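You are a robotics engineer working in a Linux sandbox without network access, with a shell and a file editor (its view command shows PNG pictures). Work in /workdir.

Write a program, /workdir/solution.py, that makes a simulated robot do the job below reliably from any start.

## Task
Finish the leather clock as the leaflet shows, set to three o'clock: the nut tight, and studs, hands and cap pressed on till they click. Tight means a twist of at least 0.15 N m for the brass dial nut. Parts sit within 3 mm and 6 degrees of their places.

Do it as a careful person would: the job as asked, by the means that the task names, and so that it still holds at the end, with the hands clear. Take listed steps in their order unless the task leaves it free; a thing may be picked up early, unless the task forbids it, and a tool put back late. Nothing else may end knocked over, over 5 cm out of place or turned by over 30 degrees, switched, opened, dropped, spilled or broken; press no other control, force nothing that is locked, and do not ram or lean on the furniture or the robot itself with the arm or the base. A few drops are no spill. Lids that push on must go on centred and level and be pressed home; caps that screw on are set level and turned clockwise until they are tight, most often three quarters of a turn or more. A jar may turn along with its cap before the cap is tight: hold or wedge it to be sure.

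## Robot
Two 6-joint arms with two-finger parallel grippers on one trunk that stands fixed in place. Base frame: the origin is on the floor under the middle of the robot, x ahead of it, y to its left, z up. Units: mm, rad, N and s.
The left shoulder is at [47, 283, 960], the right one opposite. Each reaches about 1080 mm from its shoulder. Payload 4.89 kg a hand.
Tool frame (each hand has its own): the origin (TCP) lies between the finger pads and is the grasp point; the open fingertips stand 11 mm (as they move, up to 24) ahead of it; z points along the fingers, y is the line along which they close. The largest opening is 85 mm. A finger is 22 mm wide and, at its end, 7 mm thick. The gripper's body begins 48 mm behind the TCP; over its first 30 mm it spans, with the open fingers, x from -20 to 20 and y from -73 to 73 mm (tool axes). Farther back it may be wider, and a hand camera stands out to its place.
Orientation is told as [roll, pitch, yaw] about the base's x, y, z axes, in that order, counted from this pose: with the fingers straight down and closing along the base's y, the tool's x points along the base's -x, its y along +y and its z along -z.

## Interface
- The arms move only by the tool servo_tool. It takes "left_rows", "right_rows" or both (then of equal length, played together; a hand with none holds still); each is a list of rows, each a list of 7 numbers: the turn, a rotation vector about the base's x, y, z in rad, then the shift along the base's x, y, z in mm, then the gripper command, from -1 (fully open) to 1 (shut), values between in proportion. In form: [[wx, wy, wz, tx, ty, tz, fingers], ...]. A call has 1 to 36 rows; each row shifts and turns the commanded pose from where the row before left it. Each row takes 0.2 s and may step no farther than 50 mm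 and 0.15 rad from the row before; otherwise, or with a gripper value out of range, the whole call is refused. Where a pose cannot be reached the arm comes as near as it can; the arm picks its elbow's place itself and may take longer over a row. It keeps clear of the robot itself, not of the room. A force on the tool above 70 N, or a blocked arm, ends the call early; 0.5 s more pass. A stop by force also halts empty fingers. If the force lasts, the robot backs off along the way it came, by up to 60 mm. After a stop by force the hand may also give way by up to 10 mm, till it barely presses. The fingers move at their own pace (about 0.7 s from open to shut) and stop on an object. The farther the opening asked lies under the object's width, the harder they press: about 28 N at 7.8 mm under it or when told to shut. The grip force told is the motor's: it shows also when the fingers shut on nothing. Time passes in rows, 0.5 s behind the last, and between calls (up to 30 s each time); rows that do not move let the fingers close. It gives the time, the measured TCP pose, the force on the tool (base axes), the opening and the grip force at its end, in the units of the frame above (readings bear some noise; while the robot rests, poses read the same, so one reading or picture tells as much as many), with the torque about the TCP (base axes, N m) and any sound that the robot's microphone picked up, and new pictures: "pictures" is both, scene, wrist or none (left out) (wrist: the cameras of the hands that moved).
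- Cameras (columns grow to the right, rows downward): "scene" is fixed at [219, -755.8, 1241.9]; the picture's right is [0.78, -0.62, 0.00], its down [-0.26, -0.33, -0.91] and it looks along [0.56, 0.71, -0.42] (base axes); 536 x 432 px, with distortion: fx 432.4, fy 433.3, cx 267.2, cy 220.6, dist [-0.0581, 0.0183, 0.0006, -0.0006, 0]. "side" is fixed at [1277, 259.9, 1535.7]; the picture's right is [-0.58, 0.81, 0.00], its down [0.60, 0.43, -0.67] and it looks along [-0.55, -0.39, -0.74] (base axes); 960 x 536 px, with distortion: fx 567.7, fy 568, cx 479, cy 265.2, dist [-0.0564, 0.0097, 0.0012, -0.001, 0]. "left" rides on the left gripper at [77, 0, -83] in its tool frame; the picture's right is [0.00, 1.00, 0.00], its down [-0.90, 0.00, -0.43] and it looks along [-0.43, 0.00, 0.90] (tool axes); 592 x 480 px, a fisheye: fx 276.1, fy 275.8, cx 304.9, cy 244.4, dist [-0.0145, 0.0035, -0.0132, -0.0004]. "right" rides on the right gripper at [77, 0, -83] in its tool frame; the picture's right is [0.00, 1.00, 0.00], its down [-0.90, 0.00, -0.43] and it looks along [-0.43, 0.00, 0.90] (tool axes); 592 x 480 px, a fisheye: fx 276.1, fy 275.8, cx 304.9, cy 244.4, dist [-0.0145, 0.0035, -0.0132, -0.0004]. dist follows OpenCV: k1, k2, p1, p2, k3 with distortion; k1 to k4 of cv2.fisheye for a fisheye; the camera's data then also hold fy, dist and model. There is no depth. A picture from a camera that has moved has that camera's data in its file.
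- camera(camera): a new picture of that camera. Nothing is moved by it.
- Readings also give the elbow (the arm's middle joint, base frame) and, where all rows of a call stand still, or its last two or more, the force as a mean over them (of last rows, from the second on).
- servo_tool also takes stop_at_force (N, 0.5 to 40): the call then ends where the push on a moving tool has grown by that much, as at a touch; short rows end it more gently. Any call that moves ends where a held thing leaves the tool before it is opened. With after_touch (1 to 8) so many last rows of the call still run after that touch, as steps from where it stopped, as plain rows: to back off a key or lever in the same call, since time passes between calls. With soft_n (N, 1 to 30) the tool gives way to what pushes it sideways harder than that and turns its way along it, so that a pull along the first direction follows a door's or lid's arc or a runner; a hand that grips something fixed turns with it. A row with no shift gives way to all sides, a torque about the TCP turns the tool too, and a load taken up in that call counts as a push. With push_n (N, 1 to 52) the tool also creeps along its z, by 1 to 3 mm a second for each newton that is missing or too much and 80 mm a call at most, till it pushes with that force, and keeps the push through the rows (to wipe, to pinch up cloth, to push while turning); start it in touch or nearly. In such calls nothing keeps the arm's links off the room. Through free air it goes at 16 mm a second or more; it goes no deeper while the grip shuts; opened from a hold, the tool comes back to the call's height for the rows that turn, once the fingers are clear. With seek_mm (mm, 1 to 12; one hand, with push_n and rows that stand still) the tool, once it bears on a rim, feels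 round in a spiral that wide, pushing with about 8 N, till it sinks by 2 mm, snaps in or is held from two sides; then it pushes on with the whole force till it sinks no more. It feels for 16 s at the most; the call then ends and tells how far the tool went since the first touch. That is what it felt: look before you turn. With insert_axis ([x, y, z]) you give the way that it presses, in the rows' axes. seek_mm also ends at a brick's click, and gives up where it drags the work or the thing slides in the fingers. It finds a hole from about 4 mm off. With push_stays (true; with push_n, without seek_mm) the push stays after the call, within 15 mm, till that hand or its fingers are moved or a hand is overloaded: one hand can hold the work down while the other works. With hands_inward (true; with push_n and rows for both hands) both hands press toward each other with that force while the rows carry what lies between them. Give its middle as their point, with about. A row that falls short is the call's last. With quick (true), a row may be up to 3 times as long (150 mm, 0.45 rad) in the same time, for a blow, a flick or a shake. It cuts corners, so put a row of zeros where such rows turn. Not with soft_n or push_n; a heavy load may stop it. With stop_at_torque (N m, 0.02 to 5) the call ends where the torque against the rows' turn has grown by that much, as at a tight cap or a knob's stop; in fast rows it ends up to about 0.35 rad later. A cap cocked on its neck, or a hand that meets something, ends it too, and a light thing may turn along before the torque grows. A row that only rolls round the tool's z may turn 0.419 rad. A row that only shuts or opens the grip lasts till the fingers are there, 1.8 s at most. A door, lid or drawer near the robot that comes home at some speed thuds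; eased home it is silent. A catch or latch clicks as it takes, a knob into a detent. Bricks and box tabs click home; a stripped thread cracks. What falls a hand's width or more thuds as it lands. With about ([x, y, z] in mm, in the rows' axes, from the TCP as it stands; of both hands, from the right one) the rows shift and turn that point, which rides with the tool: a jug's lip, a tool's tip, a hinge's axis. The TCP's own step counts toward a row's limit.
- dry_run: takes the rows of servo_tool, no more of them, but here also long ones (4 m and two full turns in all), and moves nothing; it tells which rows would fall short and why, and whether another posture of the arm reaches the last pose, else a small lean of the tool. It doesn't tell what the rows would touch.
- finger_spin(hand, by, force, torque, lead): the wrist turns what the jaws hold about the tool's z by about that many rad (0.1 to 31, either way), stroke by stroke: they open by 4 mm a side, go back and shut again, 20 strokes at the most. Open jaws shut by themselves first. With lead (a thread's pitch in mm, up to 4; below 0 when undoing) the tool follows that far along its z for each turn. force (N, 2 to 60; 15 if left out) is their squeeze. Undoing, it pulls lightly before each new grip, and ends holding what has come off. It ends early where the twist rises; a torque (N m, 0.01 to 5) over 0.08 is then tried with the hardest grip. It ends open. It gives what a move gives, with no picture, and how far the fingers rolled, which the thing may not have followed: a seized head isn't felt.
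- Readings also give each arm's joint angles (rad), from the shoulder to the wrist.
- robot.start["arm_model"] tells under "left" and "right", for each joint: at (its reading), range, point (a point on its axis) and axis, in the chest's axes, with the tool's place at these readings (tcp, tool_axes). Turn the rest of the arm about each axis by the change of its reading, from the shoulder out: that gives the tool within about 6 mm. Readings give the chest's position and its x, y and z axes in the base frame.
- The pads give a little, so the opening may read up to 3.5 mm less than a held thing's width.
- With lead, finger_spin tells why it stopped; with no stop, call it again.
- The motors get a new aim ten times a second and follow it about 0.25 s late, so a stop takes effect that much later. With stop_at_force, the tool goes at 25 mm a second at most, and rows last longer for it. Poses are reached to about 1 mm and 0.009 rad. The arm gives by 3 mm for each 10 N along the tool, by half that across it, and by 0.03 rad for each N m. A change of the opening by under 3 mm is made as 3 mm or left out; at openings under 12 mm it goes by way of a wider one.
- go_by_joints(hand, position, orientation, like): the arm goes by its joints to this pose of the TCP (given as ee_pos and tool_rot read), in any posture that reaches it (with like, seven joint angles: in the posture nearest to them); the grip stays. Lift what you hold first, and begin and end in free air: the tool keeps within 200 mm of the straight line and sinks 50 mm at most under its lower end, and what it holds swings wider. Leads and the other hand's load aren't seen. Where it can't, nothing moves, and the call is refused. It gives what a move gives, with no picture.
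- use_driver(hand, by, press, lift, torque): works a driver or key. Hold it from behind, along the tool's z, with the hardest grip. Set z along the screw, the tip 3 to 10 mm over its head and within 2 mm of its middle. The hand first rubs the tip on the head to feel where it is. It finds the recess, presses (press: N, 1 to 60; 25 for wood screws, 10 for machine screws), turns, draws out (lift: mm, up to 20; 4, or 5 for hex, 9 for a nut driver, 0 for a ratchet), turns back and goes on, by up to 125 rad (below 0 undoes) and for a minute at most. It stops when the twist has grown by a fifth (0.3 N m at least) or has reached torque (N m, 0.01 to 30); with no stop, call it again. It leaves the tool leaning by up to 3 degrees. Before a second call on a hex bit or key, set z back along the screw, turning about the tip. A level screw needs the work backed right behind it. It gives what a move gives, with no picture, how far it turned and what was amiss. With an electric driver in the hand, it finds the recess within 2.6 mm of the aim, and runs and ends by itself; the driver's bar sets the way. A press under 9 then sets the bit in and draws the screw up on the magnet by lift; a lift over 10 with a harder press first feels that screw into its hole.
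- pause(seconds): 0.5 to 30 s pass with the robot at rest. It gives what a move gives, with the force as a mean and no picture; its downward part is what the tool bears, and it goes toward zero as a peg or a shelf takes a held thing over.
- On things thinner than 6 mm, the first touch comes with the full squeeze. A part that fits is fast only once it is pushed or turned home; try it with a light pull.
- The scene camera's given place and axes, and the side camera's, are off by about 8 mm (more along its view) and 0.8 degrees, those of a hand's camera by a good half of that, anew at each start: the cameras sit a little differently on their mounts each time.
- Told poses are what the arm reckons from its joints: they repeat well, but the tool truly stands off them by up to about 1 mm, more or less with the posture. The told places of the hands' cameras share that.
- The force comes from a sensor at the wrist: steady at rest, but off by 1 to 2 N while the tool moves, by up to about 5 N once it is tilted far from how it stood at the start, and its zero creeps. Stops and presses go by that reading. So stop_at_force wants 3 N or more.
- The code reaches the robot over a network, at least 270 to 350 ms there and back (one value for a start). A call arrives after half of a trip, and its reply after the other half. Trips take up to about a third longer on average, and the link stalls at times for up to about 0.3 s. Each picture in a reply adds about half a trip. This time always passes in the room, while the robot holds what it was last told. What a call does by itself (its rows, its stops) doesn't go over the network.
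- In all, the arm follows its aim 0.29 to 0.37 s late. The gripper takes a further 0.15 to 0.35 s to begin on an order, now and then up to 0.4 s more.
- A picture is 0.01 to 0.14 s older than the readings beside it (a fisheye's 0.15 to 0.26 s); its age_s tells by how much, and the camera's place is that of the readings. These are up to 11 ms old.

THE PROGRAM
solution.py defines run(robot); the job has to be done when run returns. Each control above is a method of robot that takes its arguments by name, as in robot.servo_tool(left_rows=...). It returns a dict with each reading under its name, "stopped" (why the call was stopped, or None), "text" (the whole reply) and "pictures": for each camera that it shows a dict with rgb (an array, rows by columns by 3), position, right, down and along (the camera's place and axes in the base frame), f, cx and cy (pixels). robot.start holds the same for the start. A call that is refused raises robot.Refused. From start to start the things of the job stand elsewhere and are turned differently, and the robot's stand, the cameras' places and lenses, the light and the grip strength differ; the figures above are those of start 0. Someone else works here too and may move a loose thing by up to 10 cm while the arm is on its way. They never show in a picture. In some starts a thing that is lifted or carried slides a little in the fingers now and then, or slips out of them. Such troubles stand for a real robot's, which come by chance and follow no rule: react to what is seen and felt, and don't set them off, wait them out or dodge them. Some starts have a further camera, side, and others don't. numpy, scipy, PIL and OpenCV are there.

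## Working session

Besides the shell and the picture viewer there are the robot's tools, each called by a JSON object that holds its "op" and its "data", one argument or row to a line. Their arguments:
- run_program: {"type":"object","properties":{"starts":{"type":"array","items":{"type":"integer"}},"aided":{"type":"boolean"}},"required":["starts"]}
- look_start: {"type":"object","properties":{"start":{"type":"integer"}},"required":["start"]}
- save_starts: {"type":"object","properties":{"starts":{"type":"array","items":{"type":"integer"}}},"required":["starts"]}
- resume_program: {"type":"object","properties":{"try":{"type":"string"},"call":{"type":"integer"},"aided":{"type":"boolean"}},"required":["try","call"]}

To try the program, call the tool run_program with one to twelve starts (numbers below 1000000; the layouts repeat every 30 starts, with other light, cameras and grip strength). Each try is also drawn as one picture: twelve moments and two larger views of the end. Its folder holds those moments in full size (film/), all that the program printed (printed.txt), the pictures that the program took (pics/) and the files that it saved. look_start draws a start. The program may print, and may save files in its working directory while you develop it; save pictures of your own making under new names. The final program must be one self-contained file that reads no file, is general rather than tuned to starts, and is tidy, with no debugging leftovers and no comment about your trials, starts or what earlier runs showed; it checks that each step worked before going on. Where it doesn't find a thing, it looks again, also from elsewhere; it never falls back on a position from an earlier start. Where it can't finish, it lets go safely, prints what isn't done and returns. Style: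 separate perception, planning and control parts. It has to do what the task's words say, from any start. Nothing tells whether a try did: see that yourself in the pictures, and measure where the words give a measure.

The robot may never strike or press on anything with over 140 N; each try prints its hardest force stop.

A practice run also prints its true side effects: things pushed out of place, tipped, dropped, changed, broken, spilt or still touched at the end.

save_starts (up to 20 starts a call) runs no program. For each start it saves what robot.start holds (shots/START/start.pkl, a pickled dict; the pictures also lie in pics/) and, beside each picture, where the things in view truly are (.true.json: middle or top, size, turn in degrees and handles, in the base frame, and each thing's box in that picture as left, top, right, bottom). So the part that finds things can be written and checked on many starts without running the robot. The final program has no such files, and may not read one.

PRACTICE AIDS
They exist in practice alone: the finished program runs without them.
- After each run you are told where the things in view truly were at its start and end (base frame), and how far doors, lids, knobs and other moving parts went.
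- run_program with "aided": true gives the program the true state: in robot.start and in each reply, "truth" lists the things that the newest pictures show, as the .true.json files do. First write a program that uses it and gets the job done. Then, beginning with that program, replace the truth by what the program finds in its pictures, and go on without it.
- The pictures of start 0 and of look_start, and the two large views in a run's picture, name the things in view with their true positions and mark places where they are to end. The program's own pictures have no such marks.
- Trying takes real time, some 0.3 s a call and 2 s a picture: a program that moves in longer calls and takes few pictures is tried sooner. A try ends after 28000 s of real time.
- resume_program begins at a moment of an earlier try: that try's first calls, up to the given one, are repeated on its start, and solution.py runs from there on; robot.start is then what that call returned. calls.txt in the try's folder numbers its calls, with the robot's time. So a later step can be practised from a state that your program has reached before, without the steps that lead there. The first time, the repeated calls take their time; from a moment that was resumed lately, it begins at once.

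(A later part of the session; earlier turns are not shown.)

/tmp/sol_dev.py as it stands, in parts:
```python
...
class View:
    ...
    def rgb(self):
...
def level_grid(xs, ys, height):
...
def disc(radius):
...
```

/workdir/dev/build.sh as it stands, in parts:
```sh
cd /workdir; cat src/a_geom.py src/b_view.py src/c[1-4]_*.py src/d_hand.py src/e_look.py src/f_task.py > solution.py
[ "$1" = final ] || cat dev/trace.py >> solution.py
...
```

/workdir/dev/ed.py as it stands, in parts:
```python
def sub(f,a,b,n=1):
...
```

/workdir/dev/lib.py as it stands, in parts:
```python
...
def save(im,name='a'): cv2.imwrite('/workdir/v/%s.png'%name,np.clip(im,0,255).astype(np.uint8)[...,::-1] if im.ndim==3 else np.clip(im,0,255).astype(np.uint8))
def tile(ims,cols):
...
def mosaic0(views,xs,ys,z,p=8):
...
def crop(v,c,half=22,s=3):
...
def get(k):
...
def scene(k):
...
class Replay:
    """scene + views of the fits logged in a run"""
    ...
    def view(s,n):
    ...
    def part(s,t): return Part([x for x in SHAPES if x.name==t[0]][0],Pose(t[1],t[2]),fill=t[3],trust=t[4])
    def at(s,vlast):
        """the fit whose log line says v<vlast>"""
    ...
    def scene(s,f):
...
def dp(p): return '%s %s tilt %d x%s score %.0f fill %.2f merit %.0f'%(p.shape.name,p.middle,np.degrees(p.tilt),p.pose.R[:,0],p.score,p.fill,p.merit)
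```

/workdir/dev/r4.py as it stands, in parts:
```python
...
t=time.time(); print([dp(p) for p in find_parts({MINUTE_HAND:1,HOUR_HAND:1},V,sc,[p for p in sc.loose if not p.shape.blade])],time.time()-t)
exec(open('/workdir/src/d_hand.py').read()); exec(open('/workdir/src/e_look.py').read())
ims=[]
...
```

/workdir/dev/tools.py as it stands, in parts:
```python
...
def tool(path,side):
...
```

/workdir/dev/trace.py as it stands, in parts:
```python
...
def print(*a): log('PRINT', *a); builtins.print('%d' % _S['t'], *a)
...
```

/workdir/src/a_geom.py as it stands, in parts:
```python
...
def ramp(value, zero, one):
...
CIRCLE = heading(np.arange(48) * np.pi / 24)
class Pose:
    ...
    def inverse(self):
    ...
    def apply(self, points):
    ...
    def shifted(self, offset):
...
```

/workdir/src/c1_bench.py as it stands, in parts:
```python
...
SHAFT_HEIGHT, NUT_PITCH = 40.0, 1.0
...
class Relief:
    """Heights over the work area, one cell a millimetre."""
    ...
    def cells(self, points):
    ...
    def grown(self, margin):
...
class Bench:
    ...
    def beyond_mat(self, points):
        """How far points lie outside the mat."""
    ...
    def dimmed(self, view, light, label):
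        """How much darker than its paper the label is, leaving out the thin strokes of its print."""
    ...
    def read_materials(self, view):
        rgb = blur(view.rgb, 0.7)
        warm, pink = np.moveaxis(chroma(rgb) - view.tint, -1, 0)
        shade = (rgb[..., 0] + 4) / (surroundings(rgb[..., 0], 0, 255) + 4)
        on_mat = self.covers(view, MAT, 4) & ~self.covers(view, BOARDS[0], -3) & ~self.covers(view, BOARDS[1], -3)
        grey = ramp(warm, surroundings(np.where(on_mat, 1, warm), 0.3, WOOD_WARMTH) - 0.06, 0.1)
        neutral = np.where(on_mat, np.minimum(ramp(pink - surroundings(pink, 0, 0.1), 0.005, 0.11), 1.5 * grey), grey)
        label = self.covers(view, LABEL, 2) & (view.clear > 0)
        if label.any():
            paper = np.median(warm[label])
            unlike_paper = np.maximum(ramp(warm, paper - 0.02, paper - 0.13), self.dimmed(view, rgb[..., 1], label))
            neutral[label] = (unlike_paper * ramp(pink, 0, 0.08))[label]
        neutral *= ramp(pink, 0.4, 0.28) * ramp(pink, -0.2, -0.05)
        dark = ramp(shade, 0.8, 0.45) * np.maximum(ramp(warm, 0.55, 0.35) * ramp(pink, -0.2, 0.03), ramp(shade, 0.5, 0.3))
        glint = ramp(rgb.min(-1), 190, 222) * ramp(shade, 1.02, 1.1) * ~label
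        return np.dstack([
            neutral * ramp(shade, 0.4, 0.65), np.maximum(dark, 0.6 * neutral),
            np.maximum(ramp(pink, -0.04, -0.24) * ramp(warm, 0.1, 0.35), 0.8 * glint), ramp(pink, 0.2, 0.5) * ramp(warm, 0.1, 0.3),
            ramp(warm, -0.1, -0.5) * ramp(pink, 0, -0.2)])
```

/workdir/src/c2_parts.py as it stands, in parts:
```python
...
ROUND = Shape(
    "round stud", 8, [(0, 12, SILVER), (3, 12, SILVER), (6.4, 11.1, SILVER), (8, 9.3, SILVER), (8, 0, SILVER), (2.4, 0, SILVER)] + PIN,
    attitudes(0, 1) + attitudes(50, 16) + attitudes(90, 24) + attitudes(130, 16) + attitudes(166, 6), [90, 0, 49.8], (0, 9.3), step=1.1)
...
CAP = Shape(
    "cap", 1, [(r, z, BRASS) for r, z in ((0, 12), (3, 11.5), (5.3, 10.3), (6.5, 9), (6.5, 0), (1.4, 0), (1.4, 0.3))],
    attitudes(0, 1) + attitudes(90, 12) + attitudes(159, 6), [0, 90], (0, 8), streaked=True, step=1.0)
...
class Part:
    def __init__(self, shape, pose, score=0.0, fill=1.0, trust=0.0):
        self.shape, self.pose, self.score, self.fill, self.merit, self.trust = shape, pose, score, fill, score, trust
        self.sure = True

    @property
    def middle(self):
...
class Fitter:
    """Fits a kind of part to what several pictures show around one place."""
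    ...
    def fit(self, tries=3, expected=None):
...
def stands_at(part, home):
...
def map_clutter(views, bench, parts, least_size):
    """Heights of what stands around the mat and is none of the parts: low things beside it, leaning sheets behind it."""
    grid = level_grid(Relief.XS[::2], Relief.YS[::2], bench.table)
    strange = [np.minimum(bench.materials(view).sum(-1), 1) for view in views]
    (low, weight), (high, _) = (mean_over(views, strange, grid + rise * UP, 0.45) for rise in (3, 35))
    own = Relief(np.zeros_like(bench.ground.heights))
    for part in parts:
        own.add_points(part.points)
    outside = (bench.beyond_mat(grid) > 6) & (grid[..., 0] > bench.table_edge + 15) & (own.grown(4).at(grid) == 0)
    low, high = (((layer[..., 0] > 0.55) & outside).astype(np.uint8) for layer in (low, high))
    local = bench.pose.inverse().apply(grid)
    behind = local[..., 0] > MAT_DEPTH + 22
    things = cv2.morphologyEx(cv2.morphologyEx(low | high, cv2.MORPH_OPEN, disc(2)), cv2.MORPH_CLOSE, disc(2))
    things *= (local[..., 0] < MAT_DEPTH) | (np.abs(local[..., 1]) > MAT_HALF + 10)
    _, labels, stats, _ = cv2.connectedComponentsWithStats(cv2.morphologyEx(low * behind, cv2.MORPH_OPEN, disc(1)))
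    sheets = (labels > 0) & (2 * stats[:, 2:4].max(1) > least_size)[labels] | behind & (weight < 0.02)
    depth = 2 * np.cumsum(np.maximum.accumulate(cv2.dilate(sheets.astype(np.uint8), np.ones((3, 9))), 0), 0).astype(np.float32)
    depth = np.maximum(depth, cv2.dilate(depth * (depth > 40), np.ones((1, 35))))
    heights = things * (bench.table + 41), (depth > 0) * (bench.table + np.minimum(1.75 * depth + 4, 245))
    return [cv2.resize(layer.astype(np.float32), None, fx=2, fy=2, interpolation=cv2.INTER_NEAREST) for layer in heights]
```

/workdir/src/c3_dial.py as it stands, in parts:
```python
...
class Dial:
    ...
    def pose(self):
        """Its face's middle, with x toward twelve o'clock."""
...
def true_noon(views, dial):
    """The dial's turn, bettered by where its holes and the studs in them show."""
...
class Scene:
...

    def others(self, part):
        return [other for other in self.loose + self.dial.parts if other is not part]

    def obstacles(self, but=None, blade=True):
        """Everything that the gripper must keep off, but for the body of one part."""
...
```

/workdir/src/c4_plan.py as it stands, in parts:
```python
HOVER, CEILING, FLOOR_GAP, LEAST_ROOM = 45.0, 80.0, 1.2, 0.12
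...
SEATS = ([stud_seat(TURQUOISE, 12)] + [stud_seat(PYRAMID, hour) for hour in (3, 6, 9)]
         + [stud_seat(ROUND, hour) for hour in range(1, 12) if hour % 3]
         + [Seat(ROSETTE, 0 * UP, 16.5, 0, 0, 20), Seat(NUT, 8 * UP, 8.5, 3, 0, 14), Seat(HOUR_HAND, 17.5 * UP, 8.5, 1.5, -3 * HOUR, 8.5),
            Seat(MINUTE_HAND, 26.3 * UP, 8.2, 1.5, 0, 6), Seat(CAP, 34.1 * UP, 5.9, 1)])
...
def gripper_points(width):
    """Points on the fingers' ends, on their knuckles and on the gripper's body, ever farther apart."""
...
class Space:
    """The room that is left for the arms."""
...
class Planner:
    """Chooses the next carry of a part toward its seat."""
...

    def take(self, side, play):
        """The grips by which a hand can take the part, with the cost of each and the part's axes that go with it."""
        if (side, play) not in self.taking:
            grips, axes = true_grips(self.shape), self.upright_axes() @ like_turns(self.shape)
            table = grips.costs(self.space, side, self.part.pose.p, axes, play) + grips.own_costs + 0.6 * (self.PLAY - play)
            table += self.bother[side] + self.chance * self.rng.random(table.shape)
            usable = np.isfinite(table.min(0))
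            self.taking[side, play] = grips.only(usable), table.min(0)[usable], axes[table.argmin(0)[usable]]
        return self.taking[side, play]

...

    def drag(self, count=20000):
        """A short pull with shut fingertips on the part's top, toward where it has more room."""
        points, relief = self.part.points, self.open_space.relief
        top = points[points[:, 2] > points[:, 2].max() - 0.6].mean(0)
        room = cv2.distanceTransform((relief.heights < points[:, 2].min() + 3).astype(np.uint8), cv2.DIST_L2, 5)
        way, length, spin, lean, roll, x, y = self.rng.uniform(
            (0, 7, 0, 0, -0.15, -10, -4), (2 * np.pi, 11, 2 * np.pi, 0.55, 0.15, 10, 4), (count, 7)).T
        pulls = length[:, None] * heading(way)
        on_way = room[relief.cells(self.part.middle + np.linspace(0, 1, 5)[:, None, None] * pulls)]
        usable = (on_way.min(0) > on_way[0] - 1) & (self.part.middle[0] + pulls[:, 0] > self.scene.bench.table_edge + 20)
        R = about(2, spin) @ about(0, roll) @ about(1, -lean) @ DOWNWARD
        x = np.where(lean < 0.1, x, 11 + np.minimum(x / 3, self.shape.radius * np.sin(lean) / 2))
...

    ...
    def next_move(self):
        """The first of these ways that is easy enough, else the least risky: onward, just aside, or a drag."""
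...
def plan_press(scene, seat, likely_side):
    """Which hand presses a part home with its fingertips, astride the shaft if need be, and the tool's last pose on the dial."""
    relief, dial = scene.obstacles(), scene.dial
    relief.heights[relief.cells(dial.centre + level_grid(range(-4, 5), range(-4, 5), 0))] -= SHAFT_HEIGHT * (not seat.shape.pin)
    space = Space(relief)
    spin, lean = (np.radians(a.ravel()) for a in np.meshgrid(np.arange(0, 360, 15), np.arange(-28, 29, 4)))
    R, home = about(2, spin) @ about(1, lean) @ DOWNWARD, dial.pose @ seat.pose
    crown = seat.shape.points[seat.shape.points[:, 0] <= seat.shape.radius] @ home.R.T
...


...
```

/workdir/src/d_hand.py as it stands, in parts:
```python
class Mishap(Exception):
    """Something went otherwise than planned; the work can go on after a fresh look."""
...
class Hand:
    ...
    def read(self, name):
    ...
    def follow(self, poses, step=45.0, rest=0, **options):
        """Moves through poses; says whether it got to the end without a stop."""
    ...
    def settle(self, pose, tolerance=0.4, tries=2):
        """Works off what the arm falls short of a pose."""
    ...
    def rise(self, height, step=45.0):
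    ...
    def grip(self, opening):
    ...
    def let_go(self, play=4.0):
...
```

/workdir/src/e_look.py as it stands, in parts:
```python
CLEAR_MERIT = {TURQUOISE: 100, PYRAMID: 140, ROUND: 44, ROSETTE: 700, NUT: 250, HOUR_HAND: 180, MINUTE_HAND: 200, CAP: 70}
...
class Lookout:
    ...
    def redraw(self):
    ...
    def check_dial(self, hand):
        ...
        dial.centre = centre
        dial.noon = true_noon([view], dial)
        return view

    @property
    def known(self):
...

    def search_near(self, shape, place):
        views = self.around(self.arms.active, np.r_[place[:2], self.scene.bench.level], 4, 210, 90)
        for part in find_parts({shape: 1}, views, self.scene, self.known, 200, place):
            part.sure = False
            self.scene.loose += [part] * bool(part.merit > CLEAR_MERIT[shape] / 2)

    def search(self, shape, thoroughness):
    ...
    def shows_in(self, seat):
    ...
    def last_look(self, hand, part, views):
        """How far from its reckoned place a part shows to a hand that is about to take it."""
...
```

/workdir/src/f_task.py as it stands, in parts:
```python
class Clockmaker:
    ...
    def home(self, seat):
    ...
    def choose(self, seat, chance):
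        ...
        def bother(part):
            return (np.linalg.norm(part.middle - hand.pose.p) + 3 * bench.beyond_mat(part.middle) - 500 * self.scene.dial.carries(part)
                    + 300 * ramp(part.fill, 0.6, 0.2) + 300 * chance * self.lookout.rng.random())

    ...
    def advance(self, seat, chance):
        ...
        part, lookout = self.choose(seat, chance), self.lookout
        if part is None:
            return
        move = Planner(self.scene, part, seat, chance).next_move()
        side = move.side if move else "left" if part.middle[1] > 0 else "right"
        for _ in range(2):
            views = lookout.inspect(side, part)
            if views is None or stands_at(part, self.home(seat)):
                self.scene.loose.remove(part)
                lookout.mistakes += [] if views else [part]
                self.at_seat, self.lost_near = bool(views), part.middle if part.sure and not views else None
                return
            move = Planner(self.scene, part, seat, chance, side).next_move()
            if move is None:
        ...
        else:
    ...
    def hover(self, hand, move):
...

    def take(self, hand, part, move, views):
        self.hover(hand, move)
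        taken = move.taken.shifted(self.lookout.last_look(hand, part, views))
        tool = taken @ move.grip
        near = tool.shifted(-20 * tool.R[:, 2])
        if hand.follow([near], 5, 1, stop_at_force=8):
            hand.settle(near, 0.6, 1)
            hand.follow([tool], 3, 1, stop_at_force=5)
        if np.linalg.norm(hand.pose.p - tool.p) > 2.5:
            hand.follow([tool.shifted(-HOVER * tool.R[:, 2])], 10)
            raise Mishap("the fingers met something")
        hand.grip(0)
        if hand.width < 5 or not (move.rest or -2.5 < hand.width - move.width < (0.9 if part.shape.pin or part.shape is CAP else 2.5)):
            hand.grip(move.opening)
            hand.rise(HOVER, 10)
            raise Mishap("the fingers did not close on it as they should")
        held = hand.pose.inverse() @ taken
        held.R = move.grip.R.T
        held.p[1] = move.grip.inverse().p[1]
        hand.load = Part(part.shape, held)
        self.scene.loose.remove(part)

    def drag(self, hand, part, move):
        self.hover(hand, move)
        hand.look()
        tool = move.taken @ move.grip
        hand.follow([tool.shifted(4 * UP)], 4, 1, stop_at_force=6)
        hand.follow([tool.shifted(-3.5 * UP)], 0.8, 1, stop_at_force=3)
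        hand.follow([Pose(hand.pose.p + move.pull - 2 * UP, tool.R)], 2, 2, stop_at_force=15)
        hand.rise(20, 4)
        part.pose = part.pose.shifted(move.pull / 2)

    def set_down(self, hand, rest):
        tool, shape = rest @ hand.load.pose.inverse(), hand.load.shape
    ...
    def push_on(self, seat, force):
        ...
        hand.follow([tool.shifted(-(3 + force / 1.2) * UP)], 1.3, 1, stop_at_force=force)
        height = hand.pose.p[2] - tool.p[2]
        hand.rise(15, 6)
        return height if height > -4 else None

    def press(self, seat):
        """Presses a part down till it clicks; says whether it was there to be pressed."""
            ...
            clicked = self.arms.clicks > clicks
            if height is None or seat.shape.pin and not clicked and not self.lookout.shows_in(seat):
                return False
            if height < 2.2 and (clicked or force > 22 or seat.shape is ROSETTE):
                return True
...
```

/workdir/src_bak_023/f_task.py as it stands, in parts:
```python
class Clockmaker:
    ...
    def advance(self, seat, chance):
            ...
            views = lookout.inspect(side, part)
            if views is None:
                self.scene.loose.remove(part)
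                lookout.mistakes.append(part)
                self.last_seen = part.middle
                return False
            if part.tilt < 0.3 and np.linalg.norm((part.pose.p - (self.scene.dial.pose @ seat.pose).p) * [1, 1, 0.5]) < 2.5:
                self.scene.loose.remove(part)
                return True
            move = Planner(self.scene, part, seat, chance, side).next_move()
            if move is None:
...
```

```bash
cd /workdir && cat > /tmp/p2.py <<'EOF'
exec(open('/workdir/dev/lib.py').read())
R=Replay('026_start66'); ims=[]
for n in (183,184,185,186,187,188,216,217):
    ims+=[crop(R.view(n),[810,10,795],62,1.9)]
save(tile(ims,4))
v=R.view(185); print(v.tool.p, v.tool.R, v.width)
EOF
python /tmp/p2.py; sed -n '/SEAT hour/,/SEAT minute/p' runs/026_start66/log.txt | cut -c1-140; sed -n '735,741p' runs/026_start66/calls.txt | cut -c1-260
```

```text
[788.69  19.9  868.61] [[-0.24  0.97  0.09]
 [ 0.91  0.26 -0.33]
 [-0.34 -0.   -0.94]] 6.8
 1966 c654 SEAT hour hand real 2329 MB 372 372
 1979 c660   fit hour hand [608.1 -38.5 743.2] tilt 20 b1 fill 1.12 merit 588 moved 2.4 truth d[ 0.8  0.1 -0.7] tilt 21 v169
 1979 c660   move left cost 3.18 risk 0.98 el 69 lean 0 w 17.00 25.00 rest [ 728.3 -124.5  744.2] tilt 0 
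 1988 c663   last look [ 0.5 -0.4  0. ] offset [-0.4 -0.6  0.4] v170
 1997 c667   held [-3.1  0.  26.7] vs plan [-0.1  0.   0.2] w 17.20
 2033 c679   fit hour hand [ 728.1 -121.1  747.8] tilt 0 b-119 fill 0.87 merit 468 moved 3.4 truth d[ 0.8 -1.3  0.2] tilt 0 v173
 2033 c679   move right cost 0.61 risk 0.61 el 90 lean 0 w 17.00 25.00 seat 
 2045 c681     follow  err [1.6 0.9 0.6] tool [ 1.6  0.9 -0.6] dF [-0.3 -0.2  0.1] 
 2048 c683   last look [-0.  -0.6  0. ] offset [-0.4  1.1 -0. ] v174
 2057 c687   held [ 0.5  0.  25.8] vs plan [ 0.5  0.  -0.6] w 17.20
 2077 c693   in at [-0.3  0.2  2.1] tool [ 0.2 -0.3  0. ] gap 1.50 pecks 0 w 17.20 v175
 2087 c699   turn error -1.00 v177
 2105 c705    heard snap
 2105 c705     follow 22 err [ 0.5  0.3 20. ] tool [ -0.4  -0.5 -20. ] dF [-0.5  0.5  2.4] STOP
 2107 c706   pushed 22 height -1.33
 2107 c706 SEAT minute hand real 2493 MB 463 375
735 2195.5 s servo_tool
736 2195.9 s camera
737 2198.8 s servo_tool
738 2200.3 s servo_tool
739 2206.1 s servo_tool
740 2207.9 s servo_tool
741 2210.3 s servo_tool
```

View /workdir/v/a.png

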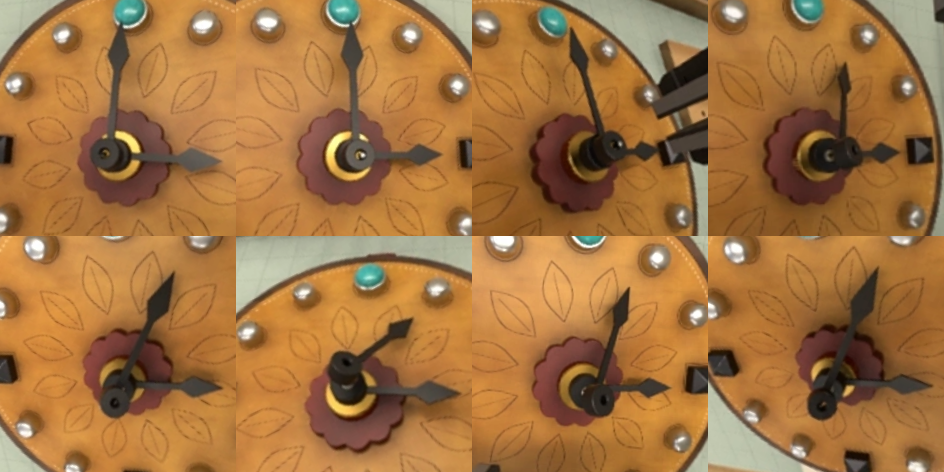

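```bash
cd /workdir && cat > /tmp/p1.py <<'EOF'
exec(open('/workdir/dev/lib.py').read())
R=Replay('026_start66'); f=R.at(181); sc,part,views=R.scene(f); sc.loose.remove(part)
c=sc.dial.centre.copy()
for d in (0,1,2,3):
    sc.dial.centre=c+[0,d,0]; s,p=plan_press(sc,SEATS[-2],'right'); print('dial moved',d,'since drawn: lean %.0f'%np.degrees(np.arccos(-p.R[2,2])))
EOF
python /tmp/p1.py; sed -n '/KNOWN/,/SEAT pyramid stud at 3/p' runs/026_start69/log.txt | cut -c1-150 | head -64
```

```text
dial moved 0 since drawn: lean 0
dial moved 1 since drawn: lean 0
dial moved 2 since drawn: lean 20
dial moved 3 since drawn: lean 20
  160 c77 KNOWN 17 dial [789.7   4.4 773. ] 359.93 mat [625.   5. 743.] -0.00 edge 584.99 real 329
  160 c77 SEAT turquoise stud at 12 o'clock real 329 MB 372 360
  208 c84   fit turquoise stud [868.9 405.  743.2] tilt 147 b84 fill 1.29 merit 242 moved 1.2 truth d[-0.7  1.2 -0.6] tilt 147 v40
  208 c84   move left cost 9.61 risk 2.59 el 82 lean 140 w 22 30.00 rest [660.9 316.6 754.6] tilt 90 
  219 c87   last look [-0.1 -0.1  0. ] offset [ 0.5 -0.1  0.7] v41
  227 c90   held [-3.1  0.  20.5] vs plan [-0.4  0.   0.4] w 23.90
  230 c91 PRINT turquoise stud at 12 o'clock: the turquoise stud has slipped out; trying again
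  234 c93   find_dial [790.2   5.4 773. ] -0.05 v42
  248 c101   found 1 v46
  248 c101       turquoise stud [856.  397.6 746.9] tilt 39 b-135 fill 1.08 merit 270 truth d[-0.8  0.6  0.2] tilt 40
  262 c107   fit turquoise stud [855.7 397.7 746.8] tilt 39 b-132 fill 1.06 merit 293 moved 0.3 truth d[-0.5  0.4  0.3] tilt 40 v49
  262 c107   move left cost 1.61 risk 1.35 el 55 lean 4 w 22 30.00 seat 
  272 c110   last look [0.7 0.2 0. ] offset [ 0.6 -0.1  0.4] v50
  278 c112     follow 5 err [-5.  -5.5 11.7] tool [  0.5   0.1 -13.9] dF [ 0.2 -0.9 -0.1] STOP
  279 c113 PRINT turquoise stud at 12 o'clock: the fingers met something; trying again
  287 c117   find_dial [789.9   5.8 773. ] 0.02 v52
  300 c123   fit turquoise stud [855.8 397.9 746.9] tilt 39 b-145 fill 1.14 merit 317 moved 0.2 truth d[-0.9  0.7  0.2] tilt 40 v55
  300 c123   move left cost 2.32 risk 1.56 el 50 lean 0 w 22 30.00 seat 
  309 c126   last look [ 0.8 -0.   0. ] offset [ 0.4 -0.5  0.6] v56
  314 c128     follow 5 err [-7.7 -6.3 12.4] tool [  0.    0.8 -15.9] dF [-0.8  0.2 -0.7] STOP
  316 c129 PRINT turquoise stud at 12 o'clock: the fingers met something; trying again
  324 c133   find_dial [789.6   5.9 773. ] 0.06 v58
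  337 c139   fit turquoise stud [856.  397.9 746.9] tilt 39 b-144 fill 1.14 merit 326 moved 0.2 truth d[-1.1  0.6  0.2] tilt 40 v61
  337 c139   move left cost 2.10 risk 1.86 el 55 lean 4 w 22 30.00 seat 
  346 c142   last look [ 0.5 -0.   0. ] offset [ 0.4 -0.3  0.6] v62
  352 c145     follow 5 err [-7.8 -5.  13.3] tool [ -0.1   0.  -16.2] dF [-0.7  0.3  0.2] STOP
  354 c146 PRINT turquoise stud at 12 o'clock: the fingers met something; trying again
  362 c150   find_dial [789.9   5.6 773. ] -0.01 v64
  375 c156   fit turquoise stud [855.9 397.7 746.9] tilt 39 b-145 fill 1.14 merit 327 moved 0.3 truth d[-1.   0.9  0.2] tilt 40 v67
  375 c156   move left cost 2.52 risk 1.85 el 55 lean 4 w 22 30.00 seat 
  384 c159   last look [0.6 0.1 0. ] offset [ 0.4 -0.4  0.5] v68
  389 c161     follow 5 err [-7.1 -5.3 13.1] tool [ -0.1   0.6 -15.8] dF [0.8 0.2 0.9] STOP
  391 c162 PRINT turquoise stud at 12 o'clock: the fingers met something; trying again
  399 c166   find_dial [790.    5.9 773. ] 0.02 v70
  412 c172   fit turquoise stud [855.8 397.6 746.9] tilt 39 b-144 fill 1.11 merit 320 moved 0.0 truth d[-0.9  0.9  0.2] tilt 40 v73
  412 c172   move left cost 2.34 risk 2.10 el 55 lean 4 w 22 30.00 seat 
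  421 c175   last look [0.7 0.2 0. ] offset [ 0.6 -0.4  0.7] v74
  427 c178     follow 5 err [-5.8 -4.9 11.9] tool [  0.2   1.1 -14.1] dF [0.  0.6 0. ] STOP
  429 c179 PRINT turquoise stud at 12 o'clock: the fingers met something; trying again
  437 c183   find_dial [789.8   6.1 773. ] 0.01 v76
  450 c189   fit turquoise stud [855.9 397.7 746.9] tilt 39 b-146 fill 1.16 merit 337 moved 0.1 truth d[-1.   0.9  0.2] tilt 40 v79
  450 c189   move left cost 3.18 risk 3.01 el 40 lean 10 w 22 30.00 seat 
  460 c192   last look [0.7 0.3 0. ] offset [ 0.6 -0.2  0.5] v80
  465 c194     follow 5 err [-3.  -3.4  3.5] tool [-0.5  0.9 -5.7] dF [-0.3  0.6 -0.6] STOP
  467 c195 PRINT turquoise stud at 12 o'clock: the fingers met something; trying again
  475 c199   find_dial [789.9   6.  773. ] 0.01 v82
  488 c205   fit turquoise stud [855.9 397.7 746.9] tilt 39 b-146 fill 1.16 merit 334 moved 0.1 truth d[-1.   0.8  0.2] tilt 40 v85
  488 c205   move left cost 3.00 risk 2.86 el 35 lean 14 w 22 30.00 seat 
  497 c208   last look [0.8 0.2 0. ] offset [ 0.6 -0.3  0.7] v86
  505 c211   held [-9.5  0.  25.8] vs plan [ 0.1  0.  -0.5] w 21.60
  526 c214   hole [ 0.1 -0.   0. ]
  535 c218   in at [-0.4 -0.   2. ] tool [-0.4 -0.2 -0.1] gap 1.80 pecks 0 w 21.60 v87
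  555 c226    heard snap
  555 c226     follow 22 err [-0.2 -0.1 21.7] tool [ -3.   -0.2 -21.5] dF [-1.3  0.8  2.5] STOP
  556 c227   pushed 22 height 0.37
  556 c227 SEAT pyramid stud at 3 o'clock real 708 MB 372 362
```

```bash
cd /workdir && cat > /tmp/p2.py <<'EOF'
exec(open('/workdir/dev/lib.py').read())
R=Replay('026_start69'); ims=[]
for n in (38,40,47,49,53,55):
    ims+=[crop(R.view(n),[865,420,745],110,1.5)]
f=R.at(49); sc,part,views=R.scene(f)
G=level_grid(865+np.arange(110,-110,-1/1.5),420+np.arange(110,-110,-1/1.5),0)
rel=sc.obstacles().at(G); ims.append(np.clip((rel-730)*5,0,255))
ims.append(mosaic0([R.view(n) for n in range(12,37)],865+np.arange(110,-110,-1/1.5),420+np.arange(110,-110,-1/1.5),740))
save(tile(ims,4))
for n in (40,47,49,53,90,150): print(n,[(t['name'],t['centre'],t.get('size'),t.get('tilt')) for t in R.D[n]['truth'] if 'stamp' in t['name']])
EOF
python /tmp/p2.py
```

```text
40 []
47 []
49 []
53 []
90 []
150 []
```

View /workdir/v/a.png

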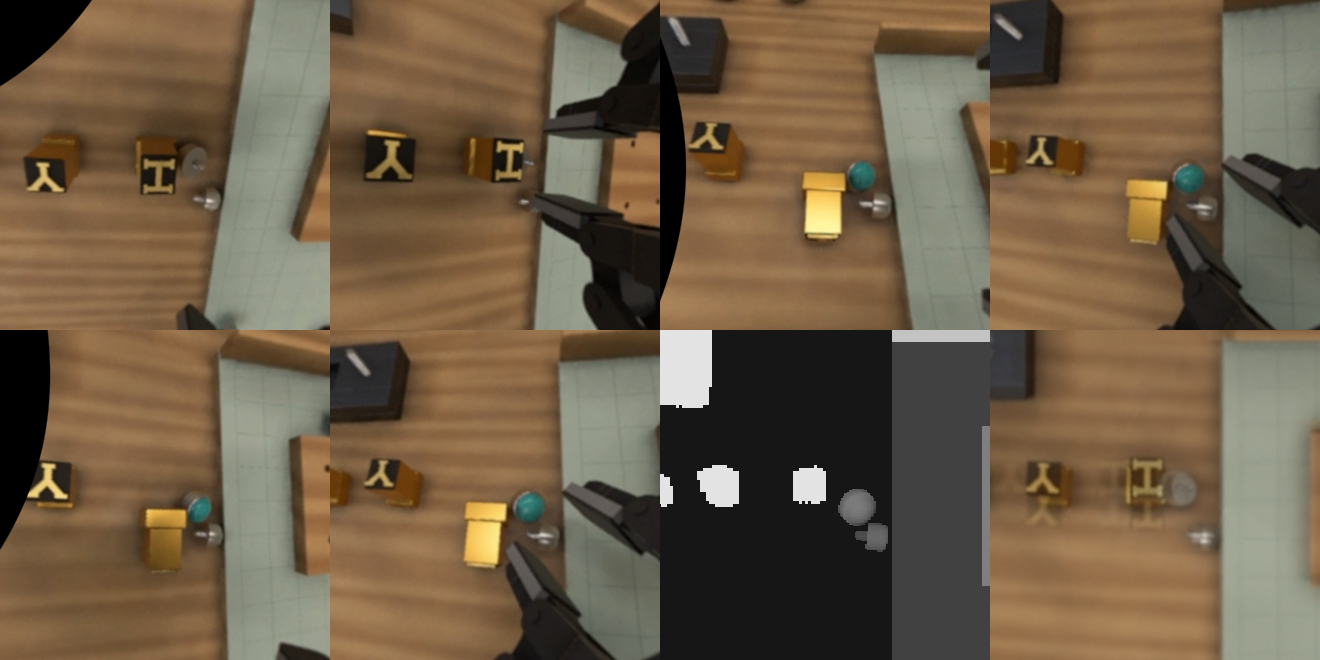

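```bash
cd /workdir && grep -E "fit round|move|PRINT|held" runs/026_start76/log.txt | sed -n '/ 17[0-9][0-9] c/,$p' | cut -c1-150 | head -24; grep -E "fit round|move|PRINT|held|follow 5" runs/026_start76/log.txt | tail -22 | cut -c1-150
```

```text
 1715 c664 PRINT round stud at 7 o'clock: the fingers did not close on it as they should; trying again
 1732 c672   fit round stud [649.9 246.7 752. ] tilt 90 b-164 fill 0.93 merit 136 moved 0.8 truth d[-0.8 -0.8  0. ] tilt 90 v186
 1732 c672   move left cost 3.05 risk 0.21 el 90 lean 90 w 16 24.00 rest [734.9 238.5 750.5] tilt 49 
 1752 c678   held [-10.3   0.   19.6] vs plan [ 0.4  0.  -0.4] w 15.60
 1778 c688   fit round stud [746.7 396.9 752. ] tilt 90 b56 fill 0.92 merit 136 moved 0.7 truth d[-0.5  0.4 -0. ] tilt 90 v190
 1778 c688   move left cost 2.87 risk 0.30 el 90 lean 90 w 16 24.00 rest [706.  375.8 750.5] tilt 49 
 1800 c694   held [ 7.7  0.  21.1] vs plan [ 0.1  0.  -0.1] w 16.00
 1821 c704   fit round stud [736.9 242.3 754. ] tilt 49 b63 fill 0.85 merit 98 moved 0.5 truth d[-0.5  0.5 -0.5] tilt 50 v194
 1821 c704   move left cost 0.97 risk 0.71 el 45 lean 4 w 16 24.00 seat 
 1836 c710   held [-5.5  0.  25.9] vs plan [0.1 0.  0. ] w 16.00
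 1888 c732   fit round stud [649.2 114.8 752.3] tilt 60 b-41 fill 1.13 merit 120 moved 3.1 truth d[ -8.6 -63.1  24.7] tilt 0 v200
 1888 c732   move left cost 2.75 risk 2.06 el 77 lean 71 w 20.00 28.00 rest [765.  176.8 752.5] tilt 60 
 1907 c741 PRINT round stud at 8 o'clock: the fingers did not close on it as they should; trying again
 1930 c750   fit round stud [644.  116.7 752. ] tilt 90 b-174 fill 0.92 merit 120 moved 5.6 truth d[-10.  -63.1  23. ] tilt 0 v205
 1951 c757   fit round stud [649.5 119.9 752. ] tilt 90 b63 fill 0.79 merit 104 moved 6.4 truth d[ -9.7 -62.3  23. ] tilt 0 v208
 1951 c757   move left cost 2.47 risk 1.89 el 84 lean 84 w 20.00 28.00 rest [760.  181.5 753.8] tilt 90 
 1969 c766 PRINT round stud at 8 o'clock: the fingers did not close on it as they should; trying again
 1984 c774   fit round stud [644.7 115.2 751.5] tilt 66 b-167 fill 1.09 merit 104 moved 6.8 truth d[-10.3 -62.   25.1] tilt 0 v213
 1984 c774   move left cost 3.31 risk 2.67 el 84 lean 71 w 18.00 26.00 rest [762.3 185.9 752.9] tilt 66 
 2010 c782 PRINT round stud at 8 o'clock: the fingers did not close on it as they should; trying again
 2030 c790   fit round stud [750.4 334.9 752. ] tilt 90 b105 fill 0.81 merit 119 moved 0.9 truth d[-0.5 -0.1  0. ] tilt 90 v218
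 2030 c790   move left cost 2.88 risk 0.31 el 90 lean 90 w 16 24.00 rest [752.1 343.2 750.5] tilt 49 
 2053 c797   held [ 7.7  0.  21. ] vs plan [ 0.1  0.  -0.2] w 15.60
 2080 c807   fit round stud [648.3 114.9 752.5] tilt 56 b-43 fill 1.16 merit 120 moved 3.8 truth d[ -7.9 -63.2  24.7] tilt 0 v222
 2917 c1146   move left cost 2.79 risk 2.20 el 86 lean 50 w 18.00 26.00 rest [761.9 179.3 751.9] tilt 52 
 2936 c1154 PRINT round stud at 11 o'clock: the fingers did not close on it as they should; trying again
 2954 c1162   fit round stud [649. 115. 752.] tilt 56 b-39 fill 1.25 merit 156 moved 2.0 truth d[ 21.6 -31.1  25.2] tilt 0 v322
 2954 c1162   move left cost 3.05 risk 2.46 el 87 lean 56 w 18.00 26.00 rest [761.3 180.1 752.2] tilt 56 
 2976 c1171 PRINT round stud at 11 o'clock: the fingers did not close on it as they should; trying again
 2995 c1179   fit round stud [648.2 115.5 754. ] tilt 49 b-39 fill 1.19 merit 127 moved 2.2 truth d[ 22.2 -31.4  23.5] tilt 0 v327
 2995 c1179   move left cost 2.95 risk 2.34 el 77 lean 62 w 18.00 26.00 rest [765.2 177.3 752. ] tilt 49 
 3031 c1188 PRINT round stud at 11 o'clock: the fingers did not close on it as they should; trying again
 3064 c1197   fit round stud [648.2 115.1 752.8] tilt 56 b-39 fill 1.25 merit 130 moved 1.3 truth d[ 22.3 -31.2  24.4] tilt 0 v332
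 3064 c1197   move right cost 2.72 risk 1.98 el 86 lean 60 w 18.00 26.00 rest [761.3 180.1 752.2] tilt 56 
 3092 c1206 PRINT round stud at 11 o'clock: the fingers did not close on it as they should; trying again
 3123 c1215   fit round stud [646.3 115.3 751.9] tilt 61 b-146 fill 1.12 merit 108 moved 2.2 truth d[ 18.8 -31.2  25. ] tilt 0 v337
 3150 c1222   fit round stud [647.  117.8 754. ] tilt 49 b39 fill 1.20 merit 136 moved 3.3 truth d[ 23.4 -29.8  23.6] tilt 0 v340
 3150 c1222   move right cost 2.52 risk 1.79 el 75 lean 38 w 20.00 28.00 rest [770.3 180.3 752. ] tilt 49 
 3168 c1230 PRINT round stud at 11 o'clock: the fingers did not close on it as they should; trying again
 3183 c1238   fit round stud [642.5 115.6 752. ] tilt 90 b-175 fill 0.95 merit 117 moved 5.4 truth d[ 21.5 -29.9  23. ] tilt 0 v345
 3183 c1238   move right cost 2.95 risk 2.24 el 76 lean 82 w 20.00 28.00 rest [762.6 186.8 753.8] tilt 90 
 3200 c1246 PRINT round stud at 11 o'clock: the fingers did not close on it as they should; trying again
 3221 c1255   fit round stud [644.4 114.7 754.1] tilt 49 b-135 fill 1.18 merit 121 moved 2.9 truth d[ 21.4 -30.9  23.5] tilt 0 v350
 3221 c1255   move left cost 2.64 risk 1.99 el 82 lean 43 w 18.00 26.00 rest [762.7 178.7 752. ] tilt 49 
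 3239 c1264 PRINT round stud at 11 o'clock: the fingers did not close on it as they should; trying again
 3239 c1264 PRINT Giving up: the round stud at 11 o'clock could not be put on. Not done: round stud at 11 o'clock, rosette, nut, hour hand, minute han
```

```bash
cd /workdir && sed -n '1,/SEAT pyramid stud at 3/p' runs/026_start76/log.txt | grep -v follow | cut -c1-150 | head; grep -E "PRINT|found" runs/026_start76/log.txt | head -14 | cut -c1-120; grep -n "fit round stud \[6[45]" runs/026_start76/log.txt | head -3 | cut -c1-140; cat > /tmp/p2.py <<'EOF'
exec(open('/workdir/dev/lib.py').read())
R=Replay('026_start76'); ims=[]
for n in (197,198,199,200,202,203):
    ims+=[crop(R.view(n),[648,115,750],45,2.5)]
ims.append(mosaic0([R.view(n) for n in range(12,37)],648+np.arange(45,-45,-1/2.5),115+np.arange(45,-45,-1/2.5),745))
v=R.view(199); ims.append(crop(v,[690,60,750],140,0.8))
save(tile(ims,4))
EOF
python /tmp/p2.py
```

```text
  150 c77   find_dial [712.8  12.6 773.8] 1.60 v37
  150 c77   found 17 v37
  150 c77 KNOWN 17 dial [712.8  12.6 773.8] 1.60 mat [628.3  49.6 743.8] -1.17 edge 586.26 real 329
  150 c77 SEAT turquoise stud at 12 o'clock real 329 MB 373 361
  199 c84   fit turquoise stud [916.5 378.7 758.7] tilt 0 b8 fill 0.63 merit 225 moved 0.7 truth d[-0.5  0.3  0.3] tilt 0 v40
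  199 c84   move left cost 0.05 risk 0.05 el 90 lean 0 w 22 30.00 seat 
  210 c87   last look [0.1 0.4 0. ] offset [0.3 0.  0.4] v41
  217 c90   held [-0.4  0.  25.1] vs plan [-0.4  0.  -0.1] w 21.40
  236 c93   hole [-0.1  0.   0. ]
  245 c97   in at [ 0.3 -0.3  1.7] tool [-0.3 -0.3  0. ] gap 1.80 pecks 0 w 21.40 v42
  150 c77   found 17 v37
  606 c238 PRINT round stud at 1 o'clock: the fingers did not close on it as they should; trying again
 1045 c407 PRINT round stud at 5 o'clock: the fingers did not close on it as they should; trying again
 1080 c423 PRINT round stud at 5 o'clock: the fingers did not close on it as they should; trying again
 1115 c440 PRINT round stud at 5 o'clock: the fingers did not close on it as they should; trying again
 1163 c457 PRINT round stud at 5 o'clock: the fingers did not close on it as they should; trying again
 1205 c475 PRINT round stud at 5 o'clock: the fingers did not close on it as they should; trying again
 1251 c493 PRINT round stud at 5 o'clock: the fingers did not close on it as they should; trying again
 1435 c559 PRINT round stud at 7 o'clock: the fingers did not close on it as they should; trying again
 1477 c577 PRINT round stud at 7 o'clock: the fingers did not close on it as they should; trying again
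 1515 c593 PRINT round stud at 7 o'clock: the fingers did not close on it as they should; trying again
 1575 c612 PRINT round stud at 7 o'clock: the fingers did not close on it as they should; trying again
 1621 c629 PRINT round stud at 7 o'clock: the fingers did not close on it as they should; trying again
 1670 c646 PRINT round stud at 7 o'clock: the fingers did not close on it as they should; trying again
58:  585 c229   fit round stud [646.3 115.3 752.2] tilt 59 b-144 fill 1.10 merit 111 moved 6.7 truth d[52.9 98.7  1.8] tilt 90 v72
111: 1020 c398   fit round stud [644.  115.7 754.1] tilt 49 b-142 fill 1.11 merit 140 moved 3.0 truth d[55.6 98.4  0.5] tilt 90 v111
116: 1058 c415   fit round stud [648.7 118.8 751.7] tilt 76 b65 fill 1.00 merit 102 moved 6.1 truth d[ 54.9 100.8   1.3] tilt 90 v116
```

View /workdir/v/a.png

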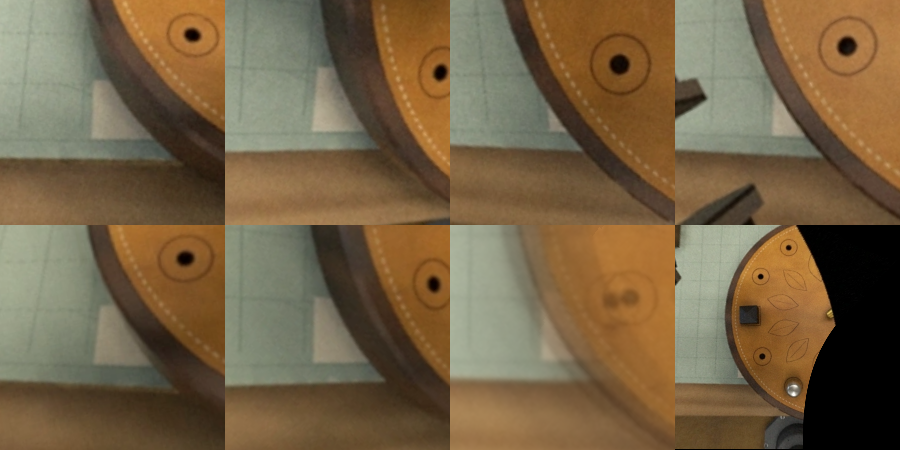

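```bash
cd /workdir && cat > /tmp/e6.py <<'EOF'
exec(open('/workdir/dev/ed.py').read())
sub('c1_bench.py','''            paper = np.median(warm[label])
''','''            paper = np.median(warm[label & (rgb[..., 2] >= 0.75 * np.percentile(rgb[label, 2], 98))])
''')
sub('c1_bench.py','self.dimmed(view, rgb[..., 1], label)','self.dimmed(view, rgb[..., 1], label & (warm < paper + 0.3))')
sub('c2_parts.py','''    outside = (bench.beyond_mat(grid) > 6) & (grid[..., 0] > bench.table_edge + 15) & (own.grown(4).at(grid) == 0)
''','''    at_parts = own.grown(4).at(grid) > 0
    outside = (bench.beyond_mat(grid) > 6) & (grid[..., 0] > bench.table_edge + 15) & ~at_parts
''')
sub('c2_parts.py','''    things *= (local''','''    things = np.where(at_parts, cv2.dilate(things, disc(4)), cv2.dilate(things, disc(1)))
    things *= (local''')
sub('c2_parts.py','''        self.sure = True
''','''        self.sure, self.failed_grips, self.empty_grips = True, 0, 0
''')
sub('c3_dial.py','''    def others(self, part):''','''    def beside_clutter(self, part):
        return Relief(self.bench.clutter).at(part.middle + (part.shape.radius + 12) * CIRCLE).any()

    def others(self, part):''')
sub('c4_plan.py','''    relief.heights[relief.cells(dial.centre + level_grid(range(-4, 5), range(-4, 5), 0))] -= SHAFT_HEIGHT * (not seat.shape.pin)
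    space = Space(relief)
    spin, lean = (np.radians(a.ravel()) for a in np.meshgrid(np.arange(0, 360, 15), np.arange(-28, 29, 4)))
''','''    relief.heights[relief.cells(dial.centre + level_grid(range(-5, 6), range(-5, 6), 0))] -= SHAFT_HEIGHT * (not seat.shape.pin)
    space, most = Space(relief), 28 if seat.shape.pin else 8
    spin, lean = (np.radians(a.ravel()) for a in np.meshgrid(np.arange(0, 360, 15), np.arange(-most, most + 1, 4)))
''')
sub('e_look.py','''        dial.noon = true_noon([view], dial)
        return view
''','''        dial.noon = true_noon([view], dial)
        self.scene.redraw()
        return view
''')
sub('f_task.py','''        height = hand.pose.p[2] - tool.p[2]
        hand.rise(15, 6)
''','''        height = hand.pose.p[2] - tool.p[2]
        if hand.width > seat.press_opening + 3:
            hand.let_go()
        hand.rise(15, 6)
''')
sub('f_task.py','''            if height is None or seat.shape.pin and not clicked and not self.lookout.shows_in(seat):
                return False
''','''            if seat.shape.pin and (height is None or not clicked and not self.lookout.shows_in(seat)):
                return False
            if height is None:
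                raise Mishap("the fingertips missed it")
''')
s=open('/workdir/src/f_task.py').read()
i=s.index('    def take(self'); j=s.index('    def drag(')
s=s[:i]+'''    def take(self, hand, part, move, views):
        self.hover(hand, move)
        taken = move.taken.shifted(self.lookout.last_look(hand, part, views))
        tool = taken @ move.grip
        near = tool.shifted(-20 * tool.R[:, 2])
        if hand.follow([near], 5, 1, stop_at_force=8):
            hand.settle(near, 0.6, 1)
            hand.follow([tool], 3, 1, stop_at_force=5)
        if np.linalg.norm(hand.pose.p - tool.p) > 2.5:
            part.failed_grips += 1
            hand.follow([tool.shifted(-HOVER * tool.R[:, 2])], 10)
            raise Mishap("the fingers met something")
        hand.grip(0)
        if not self.grips_well(hand.width, part, move):
            part.failed_grips += 1
            part.empty_grips += hand.width < 5
            hand.grip(move.opening)
            hand.rise(HOVER, 10)
            raise Mishap("the fingers did not close on it as they should")
        held = hand.pose.inverse() @ taken
        held.R = move.grip.R.T
        held.p[1] = move.grip.inverse().p[1]
        hand.load = Part(part.shape, held)
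        self.scene.loose.remove(part)

    def grips_well(self, width, part, move):
        """Whether the opening fits the part; for a carry aside it only must not have caught something else too."""
        excess = width - move.width
        if move.rest:
            return width > 5 and (excess < 0.9 or not self.scene.beside_clutter(part))
        return -2.5 < excess < (0.9 if part.shape.pin or part.shape is CAP else 2.5)

'''+s[j:]
open('/workdir/src/f_task.py','w').write(s)
sub('f_task.py','''                    + 300 * ramp(part.fill, 0.6, 0.2) + 300 * chance''','''                    + 300 * ramp(part.fill, 0.6, 0.2) + 200 * part.failed_grips + 300 * chance''')
sub('f_task.py','''        if part is None:
            return
        move = Planner''','''        if part is None:
            return
        if part.empty_grips > 2:
            lookout.disbelieve(part)
            return
        move = Planner''')
sub('f_task.py','''            if views is None or stands_at(part, self.home(seat)):
                self.scene.loose.remove(part)
                lookout.mistakes += [] if views else [part]
                self.at_seat, self.lost_near = bool(views), part.middle if part.sure and not views else None
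                return
''','''            if views is None:
                lookout.disbelieve(part)
                self.lost_near = part.middle if part.sure else None
                return
            if stands_at(part, self.home(seat)):
                self.scene.loose.remove(part)
                self.at_seat = True
                return
''')
sub('e_look.py','''    def search_near(self''','''    def disbelieve(self, part):
        self.scene.loose.remove(part)
        self.mistakes.append(part)

    def search_near(self''')
sub('e_look.py','''            part.sure = False
            self.scene.loose += [part] * bool(part.merit > CLEAR_MERIT[shape] / 2)
''','''            if part.merit > CLEAR_MERIT[shape] / 2:
                part.sure = False
                self.scene.loose.append(part)
''')
EOF
python /tmp/e6.py; cat > /tmp/p1.py <<'EOF'
exec(open('/workdir/dev/lib.py').read())
R=Replay('026_start76')
for vl in (72,111,200,205,322):
    f=R.at(vl); sc,part,views=R.scene(f)
    print(vl,dp(Fitter(ROUND,np.r_[part.middle[:2],752],views,sc,sc.others(part),9).fit(expected=part)))
R=Replay('026_start69'); f=R.at(40); sc,part,views=R.scene(f); part.pose=R.part(f['fit']).pose
V=[R.view(n) for n in range(12,36)]
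sc.bench.clutter,sc.bench.sheets=map_clutter(V,sc.bench,sc.loose,24); sc.redraw()
m=Planner(sc,part,SEATS[0],0.0,'left').next_move(); T=m.taken@m.grip
print(m.cost,m.risk,m.width,m.opening,m.pull,m.rest and m.rest.p,sc.beside_clutter(part))
G=level_grid(865+np.arange(60,-60,-1/3),410+np.arange(60,-60,-1/3),0)
im=np.dstack([np.clip((sc.obstacles().at(G)-730)*5,0,255)]*3)
for q in T.apply(gripper_points(round(m.opening))[0]): cv2.circle(im,(int((470-q[1])*3),int((925-q[0])*3)),1,(255,0,0),-1)
save(tile([im,mosaic0(V,G[:,0,0],G[0,:,1],740)],2))
EOF
python /tmp/p1.py; python dev/lab.py 025_start52 023_start19 023_start2 2>&1 | tail -22 | cut -c1-170
```

```text
72 round stud [657.71 112.61 781.61] tilt 110 x[-0.31 -0.52 -0.79] score -20 fill -0.66 merit -0
111 round stud [654.97 105.6  782.28] tilt 124 x[ 0.51 -0.32 -0.8 ] score 0 fill 0.00 merit 0
200 round stud [653.   112.23 781.91] tilt 116 x[ 0.   -0.55 -0.83] score -6 fill -0.32 merit -0
205 round stud [656.77 106.89 781.87] tilt 133 x[ 0.41 -0.66 -0.63] score -0 fill -0.00 merit -0
322 round stud [655.56 107.69 784.04] tilt 49 x[-0.55 -0.43 -0.72] score 4 fill 0.32 merit 0
3.3567964592997654 2.401503109347933 24.0 32.0 None [733.31 291.53 758.31] True
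025_start52 116 b -63 old b -64 old fill 0.15 new 0.56 merit 66 tilt 90 [ 1.02 -1.52 -0.03]
025_start52 267 b -64 old b -64 old fill 0.31 new 0.70 merit 104 tilt 90 [ 1.31 -1.13 -0.09]
023_start19 172 b 18 old b 14 old fill 0.33 new 0.63 merit 83 tilt 72 [-0.9  -0.65  1.22]
023_start2 247 b 155 old b 139 old fill 0.67 new 0.58 merit 72 tilt 90 [-2.18 -0.89  0.25]
```

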